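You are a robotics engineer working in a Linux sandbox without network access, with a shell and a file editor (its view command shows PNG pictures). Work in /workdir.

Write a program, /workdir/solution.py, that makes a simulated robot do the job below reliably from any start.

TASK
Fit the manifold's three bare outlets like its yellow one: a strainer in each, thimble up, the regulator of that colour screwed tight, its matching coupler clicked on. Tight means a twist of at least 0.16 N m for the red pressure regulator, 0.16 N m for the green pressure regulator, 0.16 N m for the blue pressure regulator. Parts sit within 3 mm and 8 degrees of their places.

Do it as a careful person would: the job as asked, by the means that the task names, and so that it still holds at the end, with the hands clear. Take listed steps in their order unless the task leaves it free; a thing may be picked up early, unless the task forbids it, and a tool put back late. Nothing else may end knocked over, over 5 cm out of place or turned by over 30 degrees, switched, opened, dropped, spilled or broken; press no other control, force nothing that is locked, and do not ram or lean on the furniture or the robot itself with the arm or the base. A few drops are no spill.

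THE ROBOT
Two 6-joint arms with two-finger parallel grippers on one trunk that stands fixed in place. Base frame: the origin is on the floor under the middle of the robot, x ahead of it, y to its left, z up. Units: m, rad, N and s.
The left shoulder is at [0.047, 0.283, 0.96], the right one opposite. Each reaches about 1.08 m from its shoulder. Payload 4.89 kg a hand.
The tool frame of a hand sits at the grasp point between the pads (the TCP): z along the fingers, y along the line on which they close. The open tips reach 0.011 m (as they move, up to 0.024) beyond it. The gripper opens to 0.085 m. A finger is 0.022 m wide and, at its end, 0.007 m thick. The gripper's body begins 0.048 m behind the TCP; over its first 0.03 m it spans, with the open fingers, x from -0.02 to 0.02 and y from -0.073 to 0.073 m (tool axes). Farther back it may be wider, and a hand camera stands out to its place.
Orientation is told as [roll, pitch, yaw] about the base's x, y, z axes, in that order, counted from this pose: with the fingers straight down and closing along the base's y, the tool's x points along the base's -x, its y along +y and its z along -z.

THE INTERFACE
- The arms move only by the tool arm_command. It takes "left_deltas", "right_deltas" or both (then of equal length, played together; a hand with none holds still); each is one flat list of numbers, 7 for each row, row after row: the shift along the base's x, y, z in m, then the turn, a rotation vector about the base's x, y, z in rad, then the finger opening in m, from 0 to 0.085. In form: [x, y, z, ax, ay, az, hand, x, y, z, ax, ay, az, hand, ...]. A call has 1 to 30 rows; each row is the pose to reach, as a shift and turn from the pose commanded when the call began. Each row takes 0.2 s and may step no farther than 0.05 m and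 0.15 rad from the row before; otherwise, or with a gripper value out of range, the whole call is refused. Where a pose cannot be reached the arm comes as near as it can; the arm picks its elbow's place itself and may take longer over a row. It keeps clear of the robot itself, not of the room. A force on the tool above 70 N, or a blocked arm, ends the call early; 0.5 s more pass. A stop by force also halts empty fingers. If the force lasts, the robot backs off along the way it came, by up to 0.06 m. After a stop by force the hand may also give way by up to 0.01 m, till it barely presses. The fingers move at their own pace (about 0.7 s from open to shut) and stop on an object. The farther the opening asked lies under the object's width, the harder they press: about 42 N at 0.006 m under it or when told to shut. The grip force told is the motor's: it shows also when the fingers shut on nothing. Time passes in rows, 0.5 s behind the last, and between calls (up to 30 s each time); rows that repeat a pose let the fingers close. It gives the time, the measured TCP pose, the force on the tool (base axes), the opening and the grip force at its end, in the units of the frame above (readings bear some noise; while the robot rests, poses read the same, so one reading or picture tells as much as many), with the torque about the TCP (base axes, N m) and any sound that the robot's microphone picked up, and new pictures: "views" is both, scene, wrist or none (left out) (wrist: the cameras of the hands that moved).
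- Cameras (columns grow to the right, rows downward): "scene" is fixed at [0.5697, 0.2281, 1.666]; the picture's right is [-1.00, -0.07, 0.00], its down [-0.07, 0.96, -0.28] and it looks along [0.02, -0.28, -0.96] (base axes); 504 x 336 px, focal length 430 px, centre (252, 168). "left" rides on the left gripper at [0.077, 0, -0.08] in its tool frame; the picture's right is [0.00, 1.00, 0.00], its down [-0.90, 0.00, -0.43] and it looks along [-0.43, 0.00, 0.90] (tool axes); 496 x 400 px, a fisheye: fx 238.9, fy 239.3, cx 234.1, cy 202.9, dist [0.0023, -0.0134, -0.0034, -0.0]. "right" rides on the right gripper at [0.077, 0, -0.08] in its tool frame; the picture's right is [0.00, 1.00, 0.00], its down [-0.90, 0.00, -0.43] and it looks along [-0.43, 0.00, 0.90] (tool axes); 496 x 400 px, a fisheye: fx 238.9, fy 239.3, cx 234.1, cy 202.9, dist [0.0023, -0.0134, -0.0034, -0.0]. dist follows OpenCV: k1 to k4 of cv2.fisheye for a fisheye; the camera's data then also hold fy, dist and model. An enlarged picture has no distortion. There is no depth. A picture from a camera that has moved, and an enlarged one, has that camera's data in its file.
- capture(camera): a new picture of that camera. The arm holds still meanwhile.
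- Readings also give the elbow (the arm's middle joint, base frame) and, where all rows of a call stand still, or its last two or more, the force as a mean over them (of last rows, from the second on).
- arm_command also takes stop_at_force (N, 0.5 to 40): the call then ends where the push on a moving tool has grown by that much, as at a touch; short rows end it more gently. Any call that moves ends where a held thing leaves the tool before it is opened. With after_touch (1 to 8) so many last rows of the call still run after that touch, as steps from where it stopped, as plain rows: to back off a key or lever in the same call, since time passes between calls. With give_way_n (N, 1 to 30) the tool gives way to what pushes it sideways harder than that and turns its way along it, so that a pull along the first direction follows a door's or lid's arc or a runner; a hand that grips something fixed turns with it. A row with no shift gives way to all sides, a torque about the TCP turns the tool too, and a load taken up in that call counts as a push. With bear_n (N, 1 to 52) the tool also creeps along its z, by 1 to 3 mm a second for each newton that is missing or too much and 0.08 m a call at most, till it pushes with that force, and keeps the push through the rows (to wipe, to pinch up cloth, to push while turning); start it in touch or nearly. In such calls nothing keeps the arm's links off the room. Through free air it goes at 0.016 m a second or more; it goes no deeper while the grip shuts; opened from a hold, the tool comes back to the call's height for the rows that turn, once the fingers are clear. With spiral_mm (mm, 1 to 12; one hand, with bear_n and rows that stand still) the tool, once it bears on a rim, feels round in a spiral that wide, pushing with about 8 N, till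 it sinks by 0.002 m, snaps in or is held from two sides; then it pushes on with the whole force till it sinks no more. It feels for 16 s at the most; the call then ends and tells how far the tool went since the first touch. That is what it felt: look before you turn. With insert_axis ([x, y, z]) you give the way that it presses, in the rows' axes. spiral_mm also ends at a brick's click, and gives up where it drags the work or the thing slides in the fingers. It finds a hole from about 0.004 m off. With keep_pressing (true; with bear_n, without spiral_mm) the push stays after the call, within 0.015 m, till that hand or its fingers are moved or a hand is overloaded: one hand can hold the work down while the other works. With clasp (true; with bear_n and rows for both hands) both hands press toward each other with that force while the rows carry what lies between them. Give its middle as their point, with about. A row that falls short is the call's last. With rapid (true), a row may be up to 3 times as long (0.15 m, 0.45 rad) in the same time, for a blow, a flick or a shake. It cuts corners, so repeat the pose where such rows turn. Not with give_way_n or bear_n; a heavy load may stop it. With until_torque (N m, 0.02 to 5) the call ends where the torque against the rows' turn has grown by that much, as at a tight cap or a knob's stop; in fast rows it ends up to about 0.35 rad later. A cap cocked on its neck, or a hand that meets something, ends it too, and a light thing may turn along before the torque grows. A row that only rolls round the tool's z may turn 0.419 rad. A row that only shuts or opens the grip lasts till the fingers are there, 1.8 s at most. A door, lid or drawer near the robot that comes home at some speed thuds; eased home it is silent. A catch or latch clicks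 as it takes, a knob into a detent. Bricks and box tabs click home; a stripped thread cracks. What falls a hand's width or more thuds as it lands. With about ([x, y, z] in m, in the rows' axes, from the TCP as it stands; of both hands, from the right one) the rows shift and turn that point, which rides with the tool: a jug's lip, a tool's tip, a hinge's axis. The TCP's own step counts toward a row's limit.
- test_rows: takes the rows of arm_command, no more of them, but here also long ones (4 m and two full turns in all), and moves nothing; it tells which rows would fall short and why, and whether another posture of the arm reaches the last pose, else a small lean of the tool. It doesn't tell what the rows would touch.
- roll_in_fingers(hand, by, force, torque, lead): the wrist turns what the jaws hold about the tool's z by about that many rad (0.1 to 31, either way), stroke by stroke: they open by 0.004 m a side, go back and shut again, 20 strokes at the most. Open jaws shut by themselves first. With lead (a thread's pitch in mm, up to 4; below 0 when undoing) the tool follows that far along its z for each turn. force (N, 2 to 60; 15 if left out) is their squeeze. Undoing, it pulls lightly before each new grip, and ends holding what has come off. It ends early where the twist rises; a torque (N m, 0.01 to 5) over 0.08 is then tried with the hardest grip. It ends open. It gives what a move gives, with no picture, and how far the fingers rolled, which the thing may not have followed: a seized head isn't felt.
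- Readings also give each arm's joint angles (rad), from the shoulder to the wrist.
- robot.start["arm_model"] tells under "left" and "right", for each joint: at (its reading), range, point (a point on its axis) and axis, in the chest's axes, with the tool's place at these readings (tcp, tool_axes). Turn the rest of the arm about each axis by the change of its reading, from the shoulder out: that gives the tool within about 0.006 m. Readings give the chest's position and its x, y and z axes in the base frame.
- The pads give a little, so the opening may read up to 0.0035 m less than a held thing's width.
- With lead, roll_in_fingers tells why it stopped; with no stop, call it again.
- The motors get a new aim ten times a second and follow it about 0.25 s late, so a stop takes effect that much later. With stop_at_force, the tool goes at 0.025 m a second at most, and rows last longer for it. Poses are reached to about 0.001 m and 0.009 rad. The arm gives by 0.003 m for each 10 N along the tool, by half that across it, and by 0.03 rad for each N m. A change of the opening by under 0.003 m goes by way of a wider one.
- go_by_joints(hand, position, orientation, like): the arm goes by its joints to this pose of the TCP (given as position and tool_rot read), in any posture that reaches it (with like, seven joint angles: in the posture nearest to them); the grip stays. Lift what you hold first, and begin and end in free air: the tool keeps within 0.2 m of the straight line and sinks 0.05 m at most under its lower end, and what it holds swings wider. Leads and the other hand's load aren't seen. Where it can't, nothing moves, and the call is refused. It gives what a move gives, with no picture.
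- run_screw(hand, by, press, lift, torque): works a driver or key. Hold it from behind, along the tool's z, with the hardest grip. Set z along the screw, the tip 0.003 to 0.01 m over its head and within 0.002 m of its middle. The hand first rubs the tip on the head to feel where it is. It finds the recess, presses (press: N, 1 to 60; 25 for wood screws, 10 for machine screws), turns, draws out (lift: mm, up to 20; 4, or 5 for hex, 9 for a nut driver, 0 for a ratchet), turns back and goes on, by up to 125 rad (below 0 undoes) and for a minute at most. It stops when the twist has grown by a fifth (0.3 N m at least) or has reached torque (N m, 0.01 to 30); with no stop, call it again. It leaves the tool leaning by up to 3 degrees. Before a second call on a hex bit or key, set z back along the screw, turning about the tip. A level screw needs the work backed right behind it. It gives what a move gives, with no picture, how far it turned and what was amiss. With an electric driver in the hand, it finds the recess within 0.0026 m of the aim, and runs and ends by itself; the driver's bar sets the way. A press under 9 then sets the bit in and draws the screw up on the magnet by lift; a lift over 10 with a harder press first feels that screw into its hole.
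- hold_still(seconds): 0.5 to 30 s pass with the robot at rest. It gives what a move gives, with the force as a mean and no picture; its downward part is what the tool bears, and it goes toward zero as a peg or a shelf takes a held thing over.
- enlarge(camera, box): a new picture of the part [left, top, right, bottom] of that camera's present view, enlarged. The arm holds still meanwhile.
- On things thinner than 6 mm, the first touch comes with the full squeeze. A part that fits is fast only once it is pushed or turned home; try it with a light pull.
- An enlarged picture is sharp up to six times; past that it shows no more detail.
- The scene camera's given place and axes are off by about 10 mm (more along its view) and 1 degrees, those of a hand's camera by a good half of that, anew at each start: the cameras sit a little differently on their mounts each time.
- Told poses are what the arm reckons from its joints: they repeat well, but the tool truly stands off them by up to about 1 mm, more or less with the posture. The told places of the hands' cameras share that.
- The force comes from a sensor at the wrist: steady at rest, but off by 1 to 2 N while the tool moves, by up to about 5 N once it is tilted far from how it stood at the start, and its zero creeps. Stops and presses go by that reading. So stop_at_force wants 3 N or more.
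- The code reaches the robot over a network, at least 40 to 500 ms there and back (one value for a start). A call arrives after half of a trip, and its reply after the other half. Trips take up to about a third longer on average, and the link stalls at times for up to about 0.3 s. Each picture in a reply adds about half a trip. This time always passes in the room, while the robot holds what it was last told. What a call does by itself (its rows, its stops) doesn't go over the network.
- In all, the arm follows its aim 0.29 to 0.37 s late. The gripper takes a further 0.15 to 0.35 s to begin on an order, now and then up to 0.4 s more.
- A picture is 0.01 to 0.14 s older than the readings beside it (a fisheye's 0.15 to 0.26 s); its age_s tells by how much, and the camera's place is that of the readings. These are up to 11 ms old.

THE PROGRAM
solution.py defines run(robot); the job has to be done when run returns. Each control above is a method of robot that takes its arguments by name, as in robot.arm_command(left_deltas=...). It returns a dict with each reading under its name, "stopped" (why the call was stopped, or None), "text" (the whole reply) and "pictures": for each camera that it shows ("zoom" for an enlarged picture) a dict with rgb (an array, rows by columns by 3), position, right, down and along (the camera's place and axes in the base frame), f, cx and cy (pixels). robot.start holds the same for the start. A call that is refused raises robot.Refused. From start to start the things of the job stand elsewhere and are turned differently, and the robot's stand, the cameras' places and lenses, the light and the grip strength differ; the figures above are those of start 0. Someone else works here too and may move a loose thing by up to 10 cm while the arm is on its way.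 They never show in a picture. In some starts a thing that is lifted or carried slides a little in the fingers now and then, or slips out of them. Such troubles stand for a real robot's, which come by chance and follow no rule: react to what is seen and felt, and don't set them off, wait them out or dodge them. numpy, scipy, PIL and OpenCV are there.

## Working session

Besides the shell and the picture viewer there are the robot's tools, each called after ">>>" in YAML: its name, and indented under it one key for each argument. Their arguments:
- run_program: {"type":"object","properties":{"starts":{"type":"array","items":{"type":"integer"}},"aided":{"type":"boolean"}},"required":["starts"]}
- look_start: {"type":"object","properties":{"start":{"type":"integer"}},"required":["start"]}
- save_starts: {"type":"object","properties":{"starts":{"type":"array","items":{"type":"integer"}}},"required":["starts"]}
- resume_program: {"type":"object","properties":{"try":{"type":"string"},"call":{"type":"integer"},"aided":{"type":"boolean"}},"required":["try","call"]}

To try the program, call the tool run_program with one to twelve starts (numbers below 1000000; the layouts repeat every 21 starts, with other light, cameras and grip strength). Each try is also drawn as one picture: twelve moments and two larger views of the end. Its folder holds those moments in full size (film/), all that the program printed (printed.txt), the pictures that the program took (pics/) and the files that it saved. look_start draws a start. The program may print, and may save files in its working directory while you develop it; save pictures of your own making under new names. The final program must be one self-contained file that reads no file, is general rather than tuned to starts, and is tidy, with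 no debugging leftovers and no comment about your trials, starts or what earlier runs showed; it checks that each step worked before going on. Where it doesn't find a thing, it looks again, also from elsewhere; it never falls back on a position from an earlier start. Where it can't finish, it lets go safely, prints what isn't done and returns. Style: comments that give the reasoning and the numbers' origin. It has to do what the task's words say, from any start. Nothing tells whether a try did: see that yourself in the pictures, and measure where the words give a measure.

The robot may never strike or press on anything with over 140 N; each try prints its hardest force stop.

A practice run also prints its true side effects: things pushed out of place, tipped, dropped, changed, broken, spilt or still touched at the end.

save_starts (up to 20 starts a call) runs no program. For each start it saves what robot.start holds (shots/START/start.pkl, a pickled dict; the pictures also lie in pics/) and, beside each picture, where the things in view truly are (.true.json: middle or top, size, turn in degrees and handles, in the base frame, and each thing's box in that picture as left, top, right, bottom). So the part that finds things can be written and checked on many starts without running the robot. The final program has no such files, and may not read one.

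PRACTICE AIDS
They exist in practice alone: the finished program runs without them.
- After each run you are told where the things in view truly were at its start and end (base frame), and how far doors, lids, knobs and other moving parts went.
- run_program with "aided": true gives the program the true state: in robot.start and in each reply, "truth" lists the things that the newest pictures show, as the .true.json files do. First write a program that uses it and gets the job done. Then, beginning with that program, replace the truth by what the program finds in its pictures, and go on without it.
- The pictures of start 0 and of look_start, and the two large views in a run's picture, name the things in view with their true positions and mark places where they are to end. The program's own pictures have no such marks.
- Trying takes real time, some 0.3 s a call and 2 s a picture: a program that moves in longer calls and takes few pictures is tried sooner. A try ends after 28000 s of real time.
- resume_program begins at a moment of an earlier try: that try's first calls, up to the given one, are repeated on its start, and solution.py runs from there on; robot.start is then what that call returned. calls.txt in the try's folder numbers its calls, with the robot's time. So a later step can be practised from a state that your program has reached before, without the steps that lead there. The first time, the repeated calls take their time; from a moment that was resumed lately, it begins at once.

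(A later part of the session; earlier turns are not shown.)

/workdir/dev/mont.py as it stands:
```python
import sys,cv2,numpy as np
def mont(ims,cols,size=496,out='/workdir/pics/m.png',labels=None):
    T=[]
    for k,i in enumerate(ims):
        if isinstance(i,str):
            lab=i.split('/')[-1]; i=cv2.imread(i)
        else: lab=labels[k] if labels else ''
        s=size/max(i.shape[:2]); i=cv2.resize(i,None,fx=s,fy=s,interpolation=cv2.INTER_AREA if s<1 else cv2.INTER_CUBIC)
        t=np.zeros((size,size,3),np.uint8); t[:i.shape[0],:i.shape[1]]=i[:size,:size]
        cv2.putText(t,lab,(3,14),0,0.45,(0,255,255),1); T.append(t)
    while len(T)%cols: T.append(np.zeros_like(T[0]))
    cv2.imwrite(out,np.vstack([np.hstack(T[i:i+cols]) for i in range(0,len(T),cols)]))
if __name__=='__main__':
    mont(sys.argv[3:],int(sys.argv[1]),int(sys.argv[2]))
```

```bash
cd /workdir; sed -n 1,330p dev/p4_job.py
```

```text
# ------------------------------------------------------------------ the job

CLEAR_HEIGHT = 0.215        # of the TCP over the bench: a held regulator clears the stacks by 20 mm
HOVER = 0.10                # the same for the tips to clear any loose part by 12 mm
TILTS = (0.0, 0.1, 0.2, 0.3, 0.4, -0.1, -0.2, -0.3)     # steeper, the pads hold too little of a strainer
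TIGHT = 0.16                # N m, as the task asks
GOOD_MATCH = 0.42           # a part's own shape scores 0.55 or more, anything else under 0.35
STEPS = ("strainer", "regulator", "tightening", "coupler")
TRIES = 6


@dataclass
class Plan:
    cost: float
    hand: Hand
    tilt: float
    pick_yaw: float
    place_yaw: float


class Job:
    """The steps of the job, with what they have found out so far."""

    def __init__(self, robot):
        self.robot = robot
        self.hands = [Hand(robot, side) for side in ("left", "right")]
        self.calibrated, self.working, self.bench = [], None, None
        self.steps_done = dict.fromkeys(COLOURS, 0)
        self.last_seen = {}

    # Getting about

    def park(self, hand):
        self.travel(hand, Pose(np.array([0.45, hand.sign * 0.45, 1.1]), 0.0))

    def use(self, hand):
        """Makes way for a hand."""
        if hand is not self.working:
            self.park(*(other for other in self.hands if other is not hand))
            self.working = hand

    def travel(self, hand, goal):
        """Goes up, across and down, no higher than it takes to clear everything by the widest margin."""
        start = hand.pose()
        if self.bench is None:
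            hand.go(goal)
            return
        room, points, floor = Room(self.bench), hand.points(), self.bench.height
        height = floor + HOVER
        for pose in start.at_height(floor).path_to(goal.at_height(floor), 0.01):
            placed = pose.place(points)
            # A loose part may have been moved into the way unseen.
            over_parts = floor + REGULATOR.height + 10 * MM - placed[:, 2].min()
            height = max(height, floor + max(room.overlaps(placed)[-1], over_parts))
        corners = [pose.at_height(height) for pose in (start, goal) if pose.position[2] < height - MM]
        hand.go(*corners, goal)

    def nearest_hand(self, point, hands):
        return min(hands, key=lambda hand: apart(hand.base, point))

    # Finding the manifold

    def first_views(self):
        """Pictures that may show the manifold: those at hand, then more and more from elsewhere."""
        for picture in self.robot.start["pictures"].values():
            yield View(picture)
        between = np.mean([hand.position() for hand in self.hands], axis=0)
        for ahead, aside in ((0.2, 0.0), (0.2, 0.25), (0.2, -0.25), (0.0, 0.5), (0.0, -0.5)):
            point = between + [ahead, aside, 0.0]
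            hand = self.nearest_hand(point, self.hands)
            self.use(hand)
            hand.go(hand.vantage(point, between[2], 0.0))
            yield hand.picture()

    def locate(self):
        """Finds the manifold and makes sure of it from above; chance rows of colour score under 0.1."""
        for view in self.first_views():
            score, outlets = find_manifold(view, USUAL_BENCH)
            if score > 0.1:
                rough = Bench(outlets)
                hand = self.nearest_hand(rough.middle, self.hands)
                self.use(hand)
                hand.go(hand.vantage(rough.middle, USUAL_BENCH + 0.28, rough.facing))
                score, outlets = find_manifold(hand.picture(), USUAL_BENCH)
                if score > 0.2:
                    self.bench = Bench(outlets)
                    return
        raise Trouble("the manifold is nowhere to be seen")

    def calibrate(self, hand):
        """Finds how a hand's camera sits, and where the manifold is, from six views of the outlets.

        Turning about the vertical tells where the tool's axis lies in the picture,
        the outlets' spacing tells their distance, and tilting tells their height.
        """
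        bench, views, sightings = self.bench, [], {}
        colours = list(bench.outlets)
        heading = np.arctan2(bench.along[1], bench.along[0])
        # The mount's offset and turn, the manifold's middle and heading, and how sure each is.
        guess = np.r_[np.zeros(6), bench.middle, heading]
        doubts = np.r_[[6 * MM] * 3, [0.01] * 3, [30 * MM] * 3, 0.1]

        def outlet(x, n):
            return Body(OUTLET, colours[n], x[6:9] + (n - 1.5) * OUTLET_SPACING * level(x[9]), UP)

        def sight(view, x, span):
            view.place(x[:6])
            for n in (1, 2, 3):
                seen = match(view, outlet(x, n), span, rise=5 * MM)
                if seen.score > GOOD_MATCH:
                    sightings[view, n] = view.project(seen.foot), view.scale(seen.foot)

        def misses(x):
            for view in views:
                view.place(x[:6])
            return np.ravel([(view.project(outlet(x, n).foot) - pixel) / scale / MM
                             for (view, n), (pixel, scale) in sightings.items()])

        def solve(x):
            # The arm's own errors leave misses of about 0.4 mm.
            return least_squares(lambda x: np.r_[misses(x), 0.4 * (x - guess) / doubts], x,
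                                 loss="soft_l1", f_scale=0.5, x_scale=doubts).x

        self.use(hand)
        hand.opening, x, target = 0.085, guess, outlet(guess, 2).foot
        for yaw, tilt in ((0, 0), (1.3, 0), (1.3, 0.5), (0, 0.6), (-1.3, 0.5), (-1.3, 0)):
            self.travel(hand, hand.vantage(target, bench.height + CLEAR_HEIGHT, bench.facing + yaw, tilt))
            if not views:
                view = hand.picture()
                wood = view.project(bench.spot(*np.mgrid[-0.15:0.15:0.005, -0.14:-0.03:0.005]))
                hand.gains = gains_for(sample(view.picture["rgb"], wood), WOOD)
            views.append(hand.zoom(target, 0.11))
            sight(views[-1], x, 22 * MM)
            x = solve(x)
        sightings.clear()
        for view in views:
            sight(view, x, 4 * MM)
        x = solve(x)
        if len(sightings) < 9 or np.median(np.abs(misses(x))) > 0.8:
            raise Trouble(f"the {hand.side} camera could not be calibrated")
        hand.mount = x[:6]
        if self.calibrated:
            hand.bias = x[6:9] - bench.middle
        else:
            self.bench = Bench([outlet(x, n) for n in range(4)])
        self.calibrated.append(hand)

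    # Finding the parts

    def close_look(self, hand, body, span, without=(), **doubts):
        """Matches a body, whose place is known to within `span`, in an enlarged picture."""
        shape = body.shape
        heights = shape.section[:, 1]
        view = hand.zoom(body.at((heights.min() + heights.max()) / 2), shape.radius + np.ptp(heights) / 3 + span)
        self.bench.mask(view, [body, *without], above=body.at(heights.min())[2])
        if hand.held is not None:
            view.cover(hand.load().slices(), margin=3)
        return match(view, body, span, **doubts)

    def examine(self, hand, wide, colour, point):
        """The part, if any, that makes a patch of colour."""
        shapes = (REGULATOR, COUPLER, STRAINER) if colour == "red" else (REGULATOR, COUPLER)
        guesses = [resting(Body(shape, colour, point, UP), self.bench.height, point, 0.0, np.pi / 2)
                   for shape in shapes]
        guesses = [match_colour(wide, guess, 20 * MM) for guess in guesses]
        if max(guess.score for guess in guesses) < 0.45:
            return None
        view = hand.zoom(point + 0.01 * UP, 0.05)
        self.bench.mask(view)
        best = max((match(view, guess, 6 * MM) for guess in guesses), key=lambda part: part.score)
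        return best if best.score > GOOD_MATCH else None

    def look(self, hand, centre, radius):
        """Brings the list of loose parts up to date round a point of the bench."""
        bench, view = self.bench, hand.zoom(centre, radius)
        clear = view.clear.copy()

        def steep(point):
            return point is not None and apart(point, view.eye) < 1.4 * (view.eye[2] - point[2])

        for part in [part for part in bench.loose if steep(part.foot)]:
            bench.mask(view, [part])
            if view.share_seen(part) > 0.9 and match_colour(view, part, 4 * MM).score < 0.4:
                bench.loose.remove(part)
            view.clear = clear.copy()

        bench.mask(view)
        patches = []
        for colour in COLOURS:
            paint = view.paint[colour] * view.clear
            count, labels, _, centres = cv2.connectedComponentsWithStats(widen(paint > 0.3, 3))
            for n in range(1, count):
                point = view.point_at(centres[n] + 0.5, bench.height + 12 * MM)
                if steep(point):
                    area = paint[labels == n].sum() / (view.scale(point) * MM) ** 2
                    patches.append((area, colour, point, labels == n))
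        # Large patches go first: a regulator's red ring is then not taken for a strainer.
        for area, colour, point, patch in sorted(patches, key=lambda patch: -patch[0]):
            if 20 < area < 3000 and view.clear[patch].mean() > 0.3:
                part = self.examine(hand, view, colour, point)
                if part is not None:
                    # There is one of each kind but for the strainers, and no two stand in one place.
                    bench.loose = [other for other in bench.loose if apart(other.foot, part.foot) > 15 * MM
                                   and (other.kind() != part.kind() or part.shape is STRAINER)] + [part]
                    view.cover(part.slices(), margin=2)

    def look_over(self, point, hands, turned=0.0):
        """Looks down on a point and on both sides of it; the plain picture is too coarse for a strainer."""
        bench, hand = self.bench, self.nearest_hand(point, hands)
        self.use(hand)
        hand.opening = 0.085
        yaw = hand.heading(point) + turned if turned else bench.facing
        self.travel(hand, hand.vantage(point, bench.height + CLEAR_HEIGHT, yaw))
        bench.note_boxes(hand.picture())
        for behind in (-0.09, 0.05):
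            self.look(hand, point + behind * bench.behind, 0.125)

    def survey(self):
        """Calibrates the hands that reach the manifold, and lets each look over its side of the bench."""
        middle = self.bench.middle
        hands = sorted(self.hands, key=lambda hand: apart(hand.base, middle))
        hands = hands[:1] + [hand for hand in hands[1:] if apart(hand.base, middle) < 1.05]
        places = [-0.27, -0.09, 0.09, 0.27]
        for hand in hands * 2:
            if hand not in self.calibrated:
                try:
                    self.calibrate(hand)
                except Trouble as trouble:
                    print(f"Calibrating: {trouble}.")
                    continue
                for along in list(places):
                    if self.nearest_hand(self.bench.spot(along, -0.02), hands) is hand:
                        self.look_over(self.bench.spot(along, -0.02), hands)
                        places.remove(along)
        if not self.calibrated:
            raise Trouble("neither camera could be calibrated")
        for along in places:
            self.look_over(self.bench.spot(along, -0.02), self.calibrated)

    def search(self, kind):
        """Looks for a part that is not where it was seen: round that place, then everywhere."""
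        bench, last_seen = self.bench, self.last_seen.get(kind)
        places = [] if last_seen is None else [(last_seen * [1, 1, 0] + bench.height * UP, 0.0)]
        # Turned far round, the camera stands over the far side and sees behind the manifold.
        for behind, turned in ((-0.02, 0.0), (0.02, 2.2), (-0.12, -1.2)):
            row = bench.spot(np.array([0.0, -0.18, 0.18, -0.36, 0.36]), behind)
            near = bench.middle if last_seen is None else last_seen
            places += [(point, turned) for point in sorted(row, key=lambda point: apart(point, near))]
        for point, turned in places:
            self.look_over(point, self.calibrated, turned)
            if any(part.kind() == kind for part in bench.loose):
                return True
        return False

    # Planning

    def yaw_costs(self, hand, room, part, tilt):
        """The yaws at which a hand might hold a part, and what each costs; out of reach is endless."""
        yaws = hand.heading(part.foot) + np.arange(-2.6, 2.61, 0.13)
        costs = np.full(len(yaws), np.inf)
        for n, yaw in enumerate(yaws):
            pose = grip_pose(part, yaw, tilt)
            if hand.reaches(pose) and hand.reaches(pose.at_height(self.bench.height + CLEAR_HEIGHT), FULL_STRETCH):
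                costs[n] = room.cost(pose, HANDLING[part.shape].opening)
        return yaws, costs

    def best_yaw(self, hand, room, part, tilt):
        yaws, costs = self.yaw_costs(hand, room, part, tilt)
        # Other things equal, the camera stays on the robot's side, with the clearest view.
        costs += 0.4 * np.abs(yaws - self.bench.facing)
        return costs.min(), yaws[costs.argmin()]

    def plan(self, part, goal, under=()):
        """The easiest way to take a part to a goal; the tilt stays, as the part has to stay upright."""
        here, there = Room(self.bench, [part]), Room(self.bench, [part, *under])
        best = Plan(np.inf, None, 0.0, 0.0, 0.0)
        for tilt, hand in itertools.product(sorted(TILTS, key=abs), self.calibrated):
            cost = 5 * abs(tilt) + 0.5 * (hand is not self.working)
            if cost < best.cost:
                pick, pick_yaw = self.best_yaw(hand, here, part, tilt)
                place, place_yaw = self.best_yaw(hand, there, goal, tilt)
                if cost + pick + place < best.cost:
                    best = Plan(cost + pick + place, hand, tilt, pick_yaw, place_yaw)
        return best

    def free_spot(self, part, hands, near):
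        """A part's place on clear bench in front of the manifold, in easy reach and near a point."""
        bench = self.bench
        columns = bench.columns([part])

        def cost(spot):
            gap = np.min(np.linalg.norm(columns[:, :2] - spot[:2], axis=1) - columns[:, 2])
            stretch = max(apart(hand.base, spot) for hand in hands)
            return 20 * max(0.07 - gap, 0) + 10 * max(stretch - 0.82, 0) + apart(spot, near)

        spots = bench.spot(*np.mgrid[-0.2:0.21:0.02, -0.15:-0.06:0.02]).reshape(-1, 3)
        return replace(part, foot=min(spots, key=cost), axis=UP)

    # Handling a part

    def pick(self, hand, part, yaw, tilt):
        bench, way = self.bench, HANDLING[part.shape]
        self.use(hand)
        hand.opening = way.opening
        self.travel(hand, grip_pose(part, yaw, tilt).at_height(part.foot[2] + HOVER))
        # Somebody may have moved the part or put another beside it, so the last look is from here.
        known = list(bench.loose)
        self.look(hand, part.foot, 0.085)
        if part not in bench.loose:
            raise Trouble("the part is no longer where it was")
        seen = self.close_look(hand, part, 5 * MM)
        if seen.score > GOOD_MATCH:
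            part.foot = seen.foot
        pose = grip_pose(part, yaw, tilt)
        if bench.loose != known and Room(bench, [part]).cost(pose, way.opening) > 1:
            raise Trouble("something new stands by the part")
        hand.go(pose.at_height(part.at(part.shape.height + TIPS + 8 * MM)[2]))
        bench.loose.remove(part)
        hand.reach_down(pose)
        hand.set_fingers(0.0)
        # The pads give, so the opening reads up to 1.5 mm less than the width that they hold.
        if abs(hand.read("width") + 0.6 * MM - way.width) > 2 * MM:
            raise Trouble("the fingers did not close on the part")
        hand.hold(part)
        hand.snapped = False

    def check_load(self, hand):
        """Measures how the part sits in the fingers, for it may have slid."""
```

```bash
cd /workdir; sed -n 331,620p dev/p4_job.py; cat dev/p5_run.py
```

```text
        part = hand.load()
        view = hand.zoom(part.at(part.shape.height / 2), part.shape.radius + part.shape.height / 3 + 6 * MM)
        seen = match(view, part, 8 * MM, rise=2 * MM, lean=0.05)
        if seen.score > GOOD_MATCH:
            hand.hold(seen)

    def insert(self, hand, colour, yaw):
        """Sets the held part on an outlet; a coupler is also clicked home."""
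        bench, shape = self.bench, hand.held.shape
        way, stack = HANDLING[shape], bench.stack(colour)
        rim = stack[0].foot.copy()
        # From 30 mm over its entry the part leaves the seat in view.
        self.travel(hand, hand.pose_for(rim + (way.entry + 30 * MM) * UP, yaw))
        self.check_load(hand)
        under = stack[-1] if shape is COUPLER else stack[0]
        seen = self.close_look(hand, under, 3 * MM, stack[:stack.index(under)], rise=0.5 * MM)
        if seen.score > GOOD_MATCH:
            rim[:2] = seen.foot[:2]

        def pose(height):
            return hand.pose_for(rim + height * UP, yaw)

        def depth():
            return hand.load().foot[2] - rim[2]

        hand.go(pose(way.entry + 6 * MM))
        hand.settle(pose(way.entry + 6 * MM))
        # A chamfer's knock can end the move early, so it goes on for as long as it gets deeper.
        for _ in range(4):
            before = depth()
            hand.feel(hand.pose().shifted((way.rest - 5 * MM - before) * UP), 6)
            if depth() < way.rest + 1.5 * MM or depth() > before - MM:
                break
        if depth() > way.inside:
            hand.send([np.zeros(6)] * 3, bear_n=8, spiral_mm=4, insert_axis=[0, 0, -1])
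        if depth() > way.inside:
            raise Trouble("it did not go in")
        if shape is COUPLER:
            self.click(hand, pose(way.home))
        bench.fitted[colour].append(replace(hand.load(), axis=UP))
        hand.let_go()

    def click(self, hand, home):
        """Pushes a coupler home: it snaps at about 16 N, and slides in the fingers from about 34 N."""
        for force in (22, 30):
            goal = hand.pose().at_height(home.position[2] - (force + 2) / STIFFNESS)
            if not hand.feel(goal, force):
                # Most of the push has to go before the fingers open; a pull of 12 N would unlatch it.
                hand.nudge(0.8 * (hand.position() - goal.position) * UP)
            if hand.snapped:
                return
        raise Trouble("it did not click")

    def put_down(self, hand, spot, yaw):
        """Stands the held part on the bench."""
        self.travel(hand, hand.pose_for(spot + 15 * MM * UP, yaw))
        self.check_load(hand)
        hand.go(hand.pose_for(spot + 8 * MM * UP, yaw))
        hand.feel(hand.pose_for(spot - 6 * MM * UP, yaw), 4)
        part = hand.load()
        hand.let_go()
        self.bench.loose.append(resting(part, self.bench.height, part.foot, 0.0, np.pi / 2))

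    # Screwing

    def plan_strokes(self, colour):
        """The hand and tilt that turn a regulator best, and the first and last yaw of their stroke."""
        regulator, room = self.bench.seat(REGULATOR, colour), Room(self.bench, self.bench.stack(colour))
        options = []
        for tilt, hand in itertools.product(TILTS[:5], self.calibrated):
            yaws, costs = self.yaw_costs(hand, room, regulator, tilt)
            for free, stroke in itertools.groupby(zip(yaws, costs), key=lambda entry: entry[1] < 5):
                stroke = [yaw for yaw, _ in stroke][::-1]
                if free and len(stroke) > 4:
                    # The seconds that all strokes take: 6 for each new grip, and a tilt is worth avoiding.
                    seconds = 6 * THREAD_TURN / (stroke[0] - stroke[-1]) + 100 * tilt + 15 * (hand is not self.working)
                    options.append((seconds, hand, tilt, stroke[0], stroke[-1]))
        if not options:
            raise Trouble("there is no room to turn the regulator")
        return min(options, key=lambda option: option[0])[1:]

    def screw(self, colour):
        """Runs a regulator down with a light grip, which slips before it can strip, and then tightens it."""
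        stack, way = self.bench.stack(colour), HANDLING[REGULATOR]
        hand, tilt, first, last = self.plan_strokes(colour)
        regulator, home = stack[-1], stack[0].foot[2] + way.home
        pitch = (way.rest - way.home) / THREAD_TURN
        self.use(hand)
        hand.opening = way.opening
        self.travel(hand, grip_pose(regulator, (first + last) / 2, tilt).shifted(60 * MM * UP))
        seen = self.close_look(hand, regulator, 4 * MM, stack, rise=0.5 * MM)
        if seen.score > GOOD_MATCH:
            regulator.foot[:2] = seen.foot[:2]
        hand.reach_down(grip_pose(regulator, (first + last) / 2, tilt))

        def swing(end, push=None, **options):
            """Turns round the regulator: open and centred on it, or holding it and pushing it down."""
            start = hand.pose().yaw
            # Upright, only the last joint turns, so it may go fast without leaving the axis.
            count = int(abs(end - start) / (ROW_TURN if tilt else 3 * ROW_TURN)) + 1
            path = [grip_pose(regulator, yaw, tilt) for yaw in np.linspace(start, end, count + 1)]
            if push is None:
                return hand.follow(path[1:], rapid=not tilt)
            pushed = [pose.shifted(-push / STIFFNESS * UP) for pose in path]
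            return hand.follow(pushed[1:], path[0], rapid=not tilt, **options)

        def twist():
            # The torque about the regulator's axis, which a tilted hand's TCP is beside.
            lever = hand.position() - regulator.foot
            return (hand.read("wrist_torque") + np.cross(lever, hand.force()))[2]

        def tighten():
            """Turns on in small steps with the full grip; tells the twist that was reached."""
            if hand.pose().yaw < last + 0.5:
                swing(last + 0.5)
            slack, reached = twist(), 0.0
            hand.set_fingers(0.0)
            # Over the last 0.45 rad the seal's drag grows to 0.29 N m.  Then the nut bottoms,
            # and a step adds 0.3 N m at the most.
            for step in range(20):
                swing(hand.pose().yaw - 0.025, push=0.0)
                reached = max(reached, twist() - slack)
                if reached > 0.35 or (step > 3 and reached < 0.07):
                    break
            hand.set_fingers(way.opening)
            return reached

        turned = 0.0
        for _ in range(int(1.6 * THREAD_TURN / (first - last)) + 3):
            swing(first)
            hand.set_fingers(way.width - 3 * MM)
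            # Pushing with 4 N lets the thread catch and covers a stroke's travel of 1.4 mm.
            met = swing(last, push=4.0, until_torque=0.1)
            stroke = first - hand.pose().yaw
            turned += stroke
            regulator.foot[2] = max(regulator.foot[2] - pitch * stroke, home)
            hand.set_fingers(way.opening)
            # Half as much again as is asked leaves room for the sensor's error of 0.03 N m.
            if (met or turned > 1.2 * THREAD_TURN) and tighten() > 1.5 * TIGHT:
                regulator.foot[2] = home
                return
        raise Trouble("the regulator does not get tight")

    # Checking

    def find_on_outlet(self, shape, colour, heights):
        """The part that stands on an outlet at one of these heights, or None; looks from three sides."""
        bench, hand = self.bench, self.working
        stack, seat = bench.stack(colour), bench.seat(shape, colour)
        for aside in (None, 1.0, -1.0):
            if aside is not None or apart(hand.position(), seat.foot) > 15 * MM:
                pose = hand.vantage(seat.foot, bench.height + CLEAR_HEIGHT, bench.facing + (aside or 0.0))
            else:
                # A hand that has just let go only has to draw its tips off the part.
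                pose = hand.pose().at_height(seat.at(shape.height + TIPS + 20 * MM)[2])
            self.travel(hand, pose)
            guesses = [replace(seat, foot=stack[0].foot + height * UP) for height in heights]
            seen = [self.close_look(hand, guess, 5 * MM, stack, lean=0.05) for guess in guesses]
            if seen := [part for part in seen if part.score > GOOD_MATCH]:
                # The camera looks from 25 degrees aside, so taken at a wrong height a part seems off the axis.
                return min(seen, key=lambda part: apart(part.foot, seat.foot))
        return None

    def sits_true(self, part, colour, height):
        """Whether a part is in its place, a little more closely than the 3 mm and 8 degrees asked."""
        foot = self.bench.outlets[colour].foot + height * UP
        return np.linalg.norm(part.foot - foot) < 2.5 * MM and part.axis[2] > np.cos(np.radians(7))

    def review(self, shape, colour):
        """Finds out what became of a part that was to go on an outlet; one that sits badly counts as loose."""
        bench, way = self.bench, HANDLING[shape]
        wanted = way.rest if shape is REGULATOR else way.home
        seen = self.find_on_outlet(shape, colour, {wanted, way.rest})
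        bench.fitted[colour] = [part for part in bench.fitted[colour] if part.shape is not shape]
        if seen is None:
            raise Trouble("it is not on its outlet")
        if not self.sits_true(seen, colour, wanted):
            bench.loose.append(seen)
            raise Trouble("it does not sit true")
        bench.fitted[colour].append(replace(seen, axis=UP))

    # The whole job

    def next_move(self, shape, colours, failures):
        """Of the parts that are still to go on these outlets, the easiest, with its outlet and plan."""
        bench = self.bench
        parts = sorted((part for part in bench.loose if part.shape is shape), key=lambda part: part.foot @ bench.along)
        if shape is STRAINER:
            # Strainers are all alike, so they go to the outlets in the order in which they stand.
            pairs = zip(parts, sorted(colours, key=lambda colour: bench.outlets[colour].foot @ bench.along))
        else:
            pairs = [(part, part.colour) for part in parts if part.colour in colours]
        moves = [(part, colour, self.plan(part, bench.seat(shape, colour), bench.stack(colour)))
                 for part, colour in pairs]
        return min(moves, key=lambda move: min(move[2].cost, 50) + 5 * failures[move[1]], default=None)

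    def relay(self, part):
        """Stands a part where it is easy to get at, for no one grip serves both for it and for its outlet."""
        spot = self.free_spot(part, self.calibrated, self.bench.middle)
        plan = self.plan(part, spot)
        if plan.hand is None:
            raise Trouble("there is no room to grip it")
        self.pick(plan.hand, part, plan.pick_yaw, plan.tilt)
        self.put_down(plan.hand, spot.foot, plan.place_yaw)

    def fit(self, part, colour, plan):
        """Takes a part to its outlet and checks it there."""
        hand = plan.hand
        try:
            self.pick(hand, part, plan.pick_yaw, plan.tilt)
            self.insert(hand, colour, plan.place_yaw)
        except Trouble:
            self.last_seen[part.kind()] = hand.position()
            # A part that has left the fingers over its outlet may have come down on it.
            if hand.held is not None or apart(hand.position(), self.bench.outlets[colour].foot) > 20 * MM:
                raise
            self.recover()
        self.review(part.shape, colour)
        self.steps_done[colour] += 1

    def recover(self):
        """Gets the working hand empty and open after a step went wrong."""
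        hand = self.working
        for _ in range(3):
            try:
                if hand.held is not None:
                    part = hand.load()
                    spot = self.free_spot(part, [hand], part.foot)
                    _, yaw = self.best_yaw(hand, Room(self.bench), spot, hand.pose().tilt)
                    self.put_down(hand, spot.foot, yaw)
                elif hand.opening < hand.read("width") + MM:
                    hand.set_fingers(min(float(hand.read("width")) + 10 * MM, 0.085))
                return
            except Trouble as trouble:
                print(f"Putting a part down: {trouble}.")

    def stage(self, shape):
        """Puts one kind of part on every outlet that is ready for it."""
        failures, step = dict.fromkeys(COLOURS, 0), STEPS.index(shape.name)
        while colours := [colour for colour in COLOURS if self.steps_done[colour] == step and failures[colour] < TRIES]:
            colour = min(colours, key=failures.get)
            try:
                move = self.next_move(shape, colours, failures)
                if move is None:
                    if not self.search(self.bench.seat(shape, colour).kind()):
                        failures[colour] += TRIES / 2
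                    continue
                part, colour, plan = move
                if plan.hand is None:
                    failures[colour] += 1
                    self.relay(part)
                    continue
                self.fit(part, colour, plan)
                if shape is REGULATOR:
                    self.make_tight(colour)
            except Trouble as trouble:
                print(f"The {shape.name} for the {colour} outlet: {trouble}.")
                failures[colour] += 1
                self.recover()

    def make_tight(self, colour):
        """Screws a regulator down and checks that it got tight at its full depth."""
        way = HANDLING[REGULATOR]
        for _ in range(3):
            try:
                self.screw(colour)
                seen = self.find_on_outlet(REGULATOR, colour, [way.home, way.rest])
                if seen is None or not self.sits_true(seen, colour, way.home):
                    raise Trouble("it got tight before it was home")
                self.steps_done[colour] += 1
                return
            except Trouble as trouble:
                print(f"Screwing the {colour} regulator down: {trouble}.")
                self.recover()

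    def finish(self):
        """Leaves both hands empty and clear, and says what is not done."""
        if self.working is not None:
            self.recover()
            try:
                self.park(self.working)
            except Trouble as trouble:
                print(f"Drawing back: {trouble}.")
        for colour, count in self.steps_done.items():
            if count < len(STEPS):
                print(f"Not done on the {colour} outlet: {', '.join(STEPS[count:])}.")


def run(robot):
    job = Job(robot)
    try:
        job.locate()
        job.survey()
        for shape in (STRAINER, REGULATOR, COUPLER):
            job.stage(shape)
    except Trouble as trouble:
        print(f"Cannot go on: {trouble}.")
    finally:
        job.finish()
```

```bash
cd /workdir; cat dev/debug.py; cat dev/lay.py; cat dev/t5.py dev/t4.py; ls runs/021_start3 runs/021_start3/pics | head -80
```

```text
# ======================================================= practice-only logging
import pickle, time as _time
np.set_printoptions(suppress=True, precision=4, linewidth=200)
_N = {"pic": 0, "robot": None, "t": 0.0, "calls": 0}
_SHEET = []
LIMIT = 1700


def log(*a):
    print("[%6.1f #%d]" % (_N["t"], _N["calls"]), *a, flush=True)


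def _fmt(b):
    return "%s %s %s ax%s s%.2f" % (b.colour, b.shape.name, np.round(b.foot * 1000, 1), np.round(b.axis, 2) if b.axis[2] < 0.9999 else "", b.score)


class _Spy:
    def __init__(s, robot):
        s.r = robot; s.start = robot.start; s.Refused = robot.Refused; s.truth = None

    def __getattr__(s, name):
        def call(**kw):
            if _N["t"] > LIMIT: raise SystemExit("debug time limit")
            o = getattr(s.r, name)(**kw)
            _N["calls"] += 1; _N["t"] = o.get("time_s", _N["t"])
            for p in o.get("pictures", {}).values():
                p["n"] = _N["calls"]
            if o.get("truth"): s.truth = o["truth"]
            if name == "arm_command" and not kw.get("stop_at_force") and not kw.get("until_torque"): _N["T"] = o[("left" if "left_deltas" in kw else "right") + "_wrist_torque"][2]
            extra = [l for l in o["text"].split("\n") if l.startswith("heard")]
            opts = {k: v for k, v in kw.items() if not k.endswith("deltas")}
            if name == "arm_command" and opts.keys() == {"rapid"} and len(kw.get("left_deltas", kw.get("right_deltas"))) == 21:
                print("%.2f" % _N["T"], end=" ")
            elif name == "arm_command" and (o["stopped"] or extra or opts.keys() - {"rapid", "until_torque"} or _N.get("verbose")):
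                h = "left" if "left_deltas" in kw else "right"
                log("   ", opts, "->", o["stopped"], extra, o[h + "_position"], "F", o.get(h + "_mean force", o[h + "_force"]), "T", o[h + "_wrist_torque"], "w", o[h + "_width"],
                    [l for l in o["text"].split("\n") if not l.startswith(("left", "right", "chest", "time_s", "heard", "stopped"))])
            return o
        return call


def _tile(view, bodies, text, size=248):
    im = np.clip(view.rgb, 0, 255).astype(np.uint8)[:, :, ::-1].copy()
    im[view.clear == 0] = im[view.clear == 0] * 0.6 + np.array([60, 0, 60])
    for b in bodies:
        f = b.frame(); pts, _ = b.shape.contour((view.eye - b.foot) @ f)
        for u in view.project(b.foot + pts @ f.T):
            if abs(u).max() < 3000: cv2.circle(im, tuple(int(x) for x in u), 1, (0, 255, 255), -1)
    cv2.imwrite("v%04d_%d.jpg" % (view.picture.get("n", 0), _N["pic"]), cv2.putText(im, text, (3, 40), 0, 0.7, (255, 255, 255), 2)); _N["pic"] += 1


_match, _match_colour = match, match_colour
_LAST = {}


def match_colour(view, body, span):
    r = _match_colour(view, body, span); _LAST["c"] = r.score
    return r


def match(view, body, span, **doubts):
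    r = _match(view, body, span, **doubts)
    _LAST.setdefault("all", []).append((view, r, _LAST["c"], body))
    return r


def _wrap(cls, name, after=None, before=None):
    f = getattr(cls, name)

    def g(self, *a, **k):
        if before: before(self, *a, **k)
        try:
            r = f(self, *a, **k)
        except Trouble as e:
            log("TROUBLE in", name, e); raise
        if after: after(self, r, *a, **k)
        return r
    setattr(cls, name, g)


def _flush(tag):
    views = {}
    for v, r, c, b in _LAST.pop("all", []): views.setdefault(v, []).append((r, c, b))
    for v, L in views.items():
        if tag == "cal": L = L[-3:]
        log("  ", tag, "pic", v.picture.get("n"), " | ".join("%s c%.2f d%s" % (_fmt(r), c, np.round((r.foot - b.foot) * 1000, 1)) if tag != "cal" else "%s c%.2f s%.2f d%s" % (r.colour, c, r.score, np.round((r.foot - b.foot) * 1000, 1)) for r, c, b in L))
        best = max(L, key=lambda x: x[0].score)
        _tile(v, [x[0] for x in L] if tag == "cal" else [best[0]], "%s %.2f c%.2f" % (tag, best[0].score, best[1]))


def _after_look(self, r, hand):
    log("look", hand.side, "; ".join("%s%s(%.0f,%.0f)" % (p.colour[0], p.shape.name[0], *p.foot[:2] * 1000) for p in self.bench.loose))


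_find = find_manifold
def find_manifold(view, bench):
    r = _find(view, bench); log("manifold %.2f" % r[0], [(o.colour, o.foot) for o in r[1]][::3]); return r


_zoom = Hand.zoom
def _zoom2(self, point, radius):
    v = _zoom(self, point, radius)
    if radius > 0.08: _LAST["wide"] = v
    return v
Hand.zoom = _zoom2


def _look_done(self, r, hand, *a):
    _after_look(self, r, hand); _tile(_LAST["wide"], [], "wide")


_wrap(Job, "calibrate", lambda s, r, h: (_flush("cal"), log("calibrated", h.side, "mount", np.round(h.mount * 1000, 1), "bias", np.round(h.bias * 1000, 1), "middle", s.bench.middle, "gains", h.gains)))
_wrap(Job, "examine", lambda s, r, h, w, c, p: _flush("exam"))
_wrap(Job, "close_look", lambda s, r, *a, **k: _flush("close"))
_wrap(Job, "look", _look_done)
for _name in ("pick", "insert", "screw", "review", "relay", "click", "put_down", "recover", "check_load", "stand_up", "search"):
    if hasattr(Job, _name):
        _wrap(Job, _name, lambda s, r, *a, _name=_name, **k: _flush(_name), lambda s, *a, _name=_name, **k: log("==", _name, [_fmt(x) if isinstance(x, Body) else getattr(x, "side", None) or (("%s cost %.1f tilt %.2f yaws %.2f %.2f" % (x.hand.side, x.cost, x.tilt, x.pick_yaw, x.place_yaw)) if isinstance(x, Plan) else getattr(x, "name", x)) for x in a]))

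_wrap(Job, "pick", lambda s, r, h, *a: log("   held", h.held.foot * 1000, h.held.axis, "w", h.read("width"), h.read("finger_force")))
_wrap(Job, "check_load", lambda s, r, h, *a: log("   held", h.held.foot * 1000, h.held.axis, "w", h.read("width")))
_wrap(Hand, "let_go", None, lambda s: log("   let go at", _fmt(s.load()), "F", s.force()))
_wrap(Hand, "settle", lambda s, r, g: log("   settled", s.row_to(g) * 1000))
_wrap(Job, "fit", None, lambda s, p, c, x: log("=== FIT", _fmt(p), "->", c, x.hand and "%s cost %.1f tilt %.2f yaws %.2f %.2f" % (x.hand.side, x.cost, x.tilt, x.pick_yaw, x.place_yaw)))
_wrap(Job, "plan_strokes", lambda s, r, c: log("   strokes", r[0].side, r[1], round(r[2], 2), round(r[3], 2)))
_click = Job.click
def _click2(self, *a):
    _N["verbose"] = True
    try: _click(self, *a)
    finally: _N["verbose"] = False
Job.click = _click2
_run, _init = run, Job.__init__
def _job_init(self, robot):
    _init(self, robot); _N["job"] = self
Job.__init__ = _job_init


def run(robot):
    t = _time.time()
    try:
        _run(_Spy(robot))
    finally:
        _flush("end")
        b = _N["job"].bench
        if b is not None:
            pickle.dump(dict(columns=b.columns(), dark=b.seen_dark, through=b.seen_through, middle=b.middle, along=b.along,
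                             loose=[(p.colour, p.shape.name, p.foot, p.axis) for p in b.loose],
                             hands={h.side: (h.mount, h.bias, h.gains) for h in _N["job"].hands}), open("state.pkl", "wb"))
        log("end, real seconds", round(_time.time() - t), "cpu", round(_time.process_time()))
from p1_see import *
import pickle,json,glob
np.set_printoptions(suppress=True,linewidth=200,precision=3)
LAY={}
for l in range(21):
    best=None; things={}
    for s in range(l,61,21):
        d=pickle.load(open(f'../shots/{s}/start.pkl','rb'))
        for c in ('scene','left','right'):
            r=find_manifold(View(d['pictures'][c]),0.72)
            if best is None or r[0]>best[0]: best=r
            for t in json.load(open(f'../shots/{s}/pics/000_{c}.true.json'))['things']:
                things[(t['name'],round(t['centre'][0],2),round(t['centre'][1],2))]=t
    LAY[l]=dict(outlets=[o.foot for o in best[1]],heading=best[2],things=list(things.values()),start={k:v for k,v in d.items() if k!='pictures'})
    print(l,'%.2f'%best[0],best[1][2].foot,np.round(np.degrees(best[2])),d['left_position'],d['right_position'],d['chest position'])
    print('    ',' '.join('%s(%.2f,%.2f)'%(''.join(w[0] for w in t['name'].split()),*t['centre'][:2]) for t in things.values()))
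pickle.dump(LAY,open('lay.pkl','wb'))
from p1_see import *
import pickle,time
np.set_printoptions(suppress=True,linewidth=170,precision=3)
res={}
t=time.time()
for s in range(61):
    d=pickle.load(open(f'../shots/{s}/start.pkl','rb'))
    res[s]=[find_manifold(View(d['pictures'][c]),0.72) for c in ('scene','left','right')]
print(time.time()-t)
for l in range(21):
    best=[max(res[s],key=lambda r:r[0]) for s in range(l,61,21)]
    ref=np.median([b[1][2].foot[:2] for b in best],axis=0)
    out=[]
    for s in range(l,61,21):
        out.append(' '.join('%.2f%s'%(r[0],'' if r[1] and apart(r[1][2].foot,ref)<0.04 and [o.colour for o in r[1]][1:]==list(COLOURS) else '!') for r in res[s]))
    print(l,ref,np.round(np.degrees([b[2] for b in best])),' | '.join(out))
from base2 import *
import json
from mont import mont
np.set_printoptions(suppress=True,linewidth=170,precision=2)
rows=[];ims=[]
for s in range(61):
    d=pickle.load(open(f'../shots/{s}/start.pkl','rb'))
    for c in ('scene','left','right'):
        im=d['pictures'][c]['rgb'].astype(float)+1
        T=json.load(open(f'../shots/{s}/pics/000_{c}.true.json'))['things']
        wood=[];val={}
        for t in T:
            if 'box' not in t or 'regulator' not in t['name']: continue
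            l,tp,r,b=t['box']; P=im[max(tp,0):b,max(l,0):r].reshape(-1,3)
            if len(P)<50: continue
            wood.append(im[max(tp-6,0):b+6,max(l-6,0):r+6].reshape(-1,3))
            R,G,B=P.T; k=t['name'].split()[0]
            v={'red':(R-G)/(R+G),'green':(G-np.maximum(R,B))/(G+np.maximum(R,B)),'blue':(B-R)/(B+R)}[k]
            val[k]=np.percentile(v,88)
        if wood:
            W=np.median(np.vstack(wood),0); R,G,B=W
            rows.append([s,'slr'.index(c[0]),G,(R-G)/(R+G),(G-B)/(G+B)]+[val.get(k,np.nan) for k in ('red','green','blue')])
rows=np.array(rows)
for c in range(3): print(np.nanpercentile(rows[rows[:,1]==c][:,2:],[0,5,50,95,100],axis=0))
idx=[*np.argsort(rows[:,3])[[0,1,-1,-2]],*np.argsort(rows[:,4])[[0,1,-1,-2]],*np.argsort(rows[:,2])[[0,1,-1,-2]]]
mont([f'../shots/{int(rows[i,0])}/pics/000_{("scene","left","right")[int(rows[i,1])]}.png' for i in idx],4,380)
print(rows[idx])
for s in (0,21,42,12,33,54):
    d=pickle.load(open(f'../shots/{s}/start.pkl','rb')); print(s,d['left_position'],d['pictures']['scene']['position'],d['pictures']['scene']['rgb'].shape,d['pictures']['left']['rgb'].shape,d['pictures']['left']['f'],[t['centre'] for t in json.load(open(f'../shots/{s}/pics/000_scene.true.json'))['things']][:2])
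runs/021_start3:
calls.txt
film
film.png
pics
printed.txt
solution.py
state.pkl
v0006_0.jpg
v0008_1.jpg
v0010_2.jpg
v0012_3.jpg
v0014_4.jpg
v0016_5.jpg
v0019_12.jpg
v0020_6.jpg
v0021_7.jpg
v0022_8.jpg
v0023_9.jpg
v0024_10.jpg
v0025_11.jpg
v0026_14.jpg
v0027_13.jpg
v0030_15.jpg
v0031_16.jpg
v0035_17.jpg
v0037_18.jpg
v0039_19.jpg
v0041_20.jpg
v0043_21.jpg
v0045_22.jpg
v0048_25.jpg
v0049_23.jpg
v0050_24.jpg
v0051_28.jpg
v0052_26.jpg
v0053_27.jpg
v0056_29.jpg
v0057_30.jpg
v0059_32.jpg
v0060_31.jpg
v0061_33.jpg
v0066_34.jpg
v0067_35.jpg
v0073_36.jpg
v0075_37.jpg
v0076_38.jpg
v0081_39.jpg
v0082_40.jpg
v0088_41.jpg
v0093_42.jpg
v0094_43.jpg
v0099_44.jpg
v0100_45.jpg
v0106_46.jpg
v0108_47.jpg
v0143_48.jpg
v0144_49.jpg
v0146_50.jpg
v0147_51.jpg
v0152_52.jpg
v0153_53.jpg
v0162_54.jpg
v0164_55.jpg
v0198_56.jpg
v0199_57.jpg
v0201_59.jpg
v0202_58.jpg
v0203_60.jpg
v0208_61.jpg
v0209_62.jpg
v0219_63.jpg
v0220_64.jpg
v0222_65.jpg
v0223_66.jpg
v0228_67.jpg
v0229_68.jpg
v0240_69.jpg
v0241_70.jpg
```

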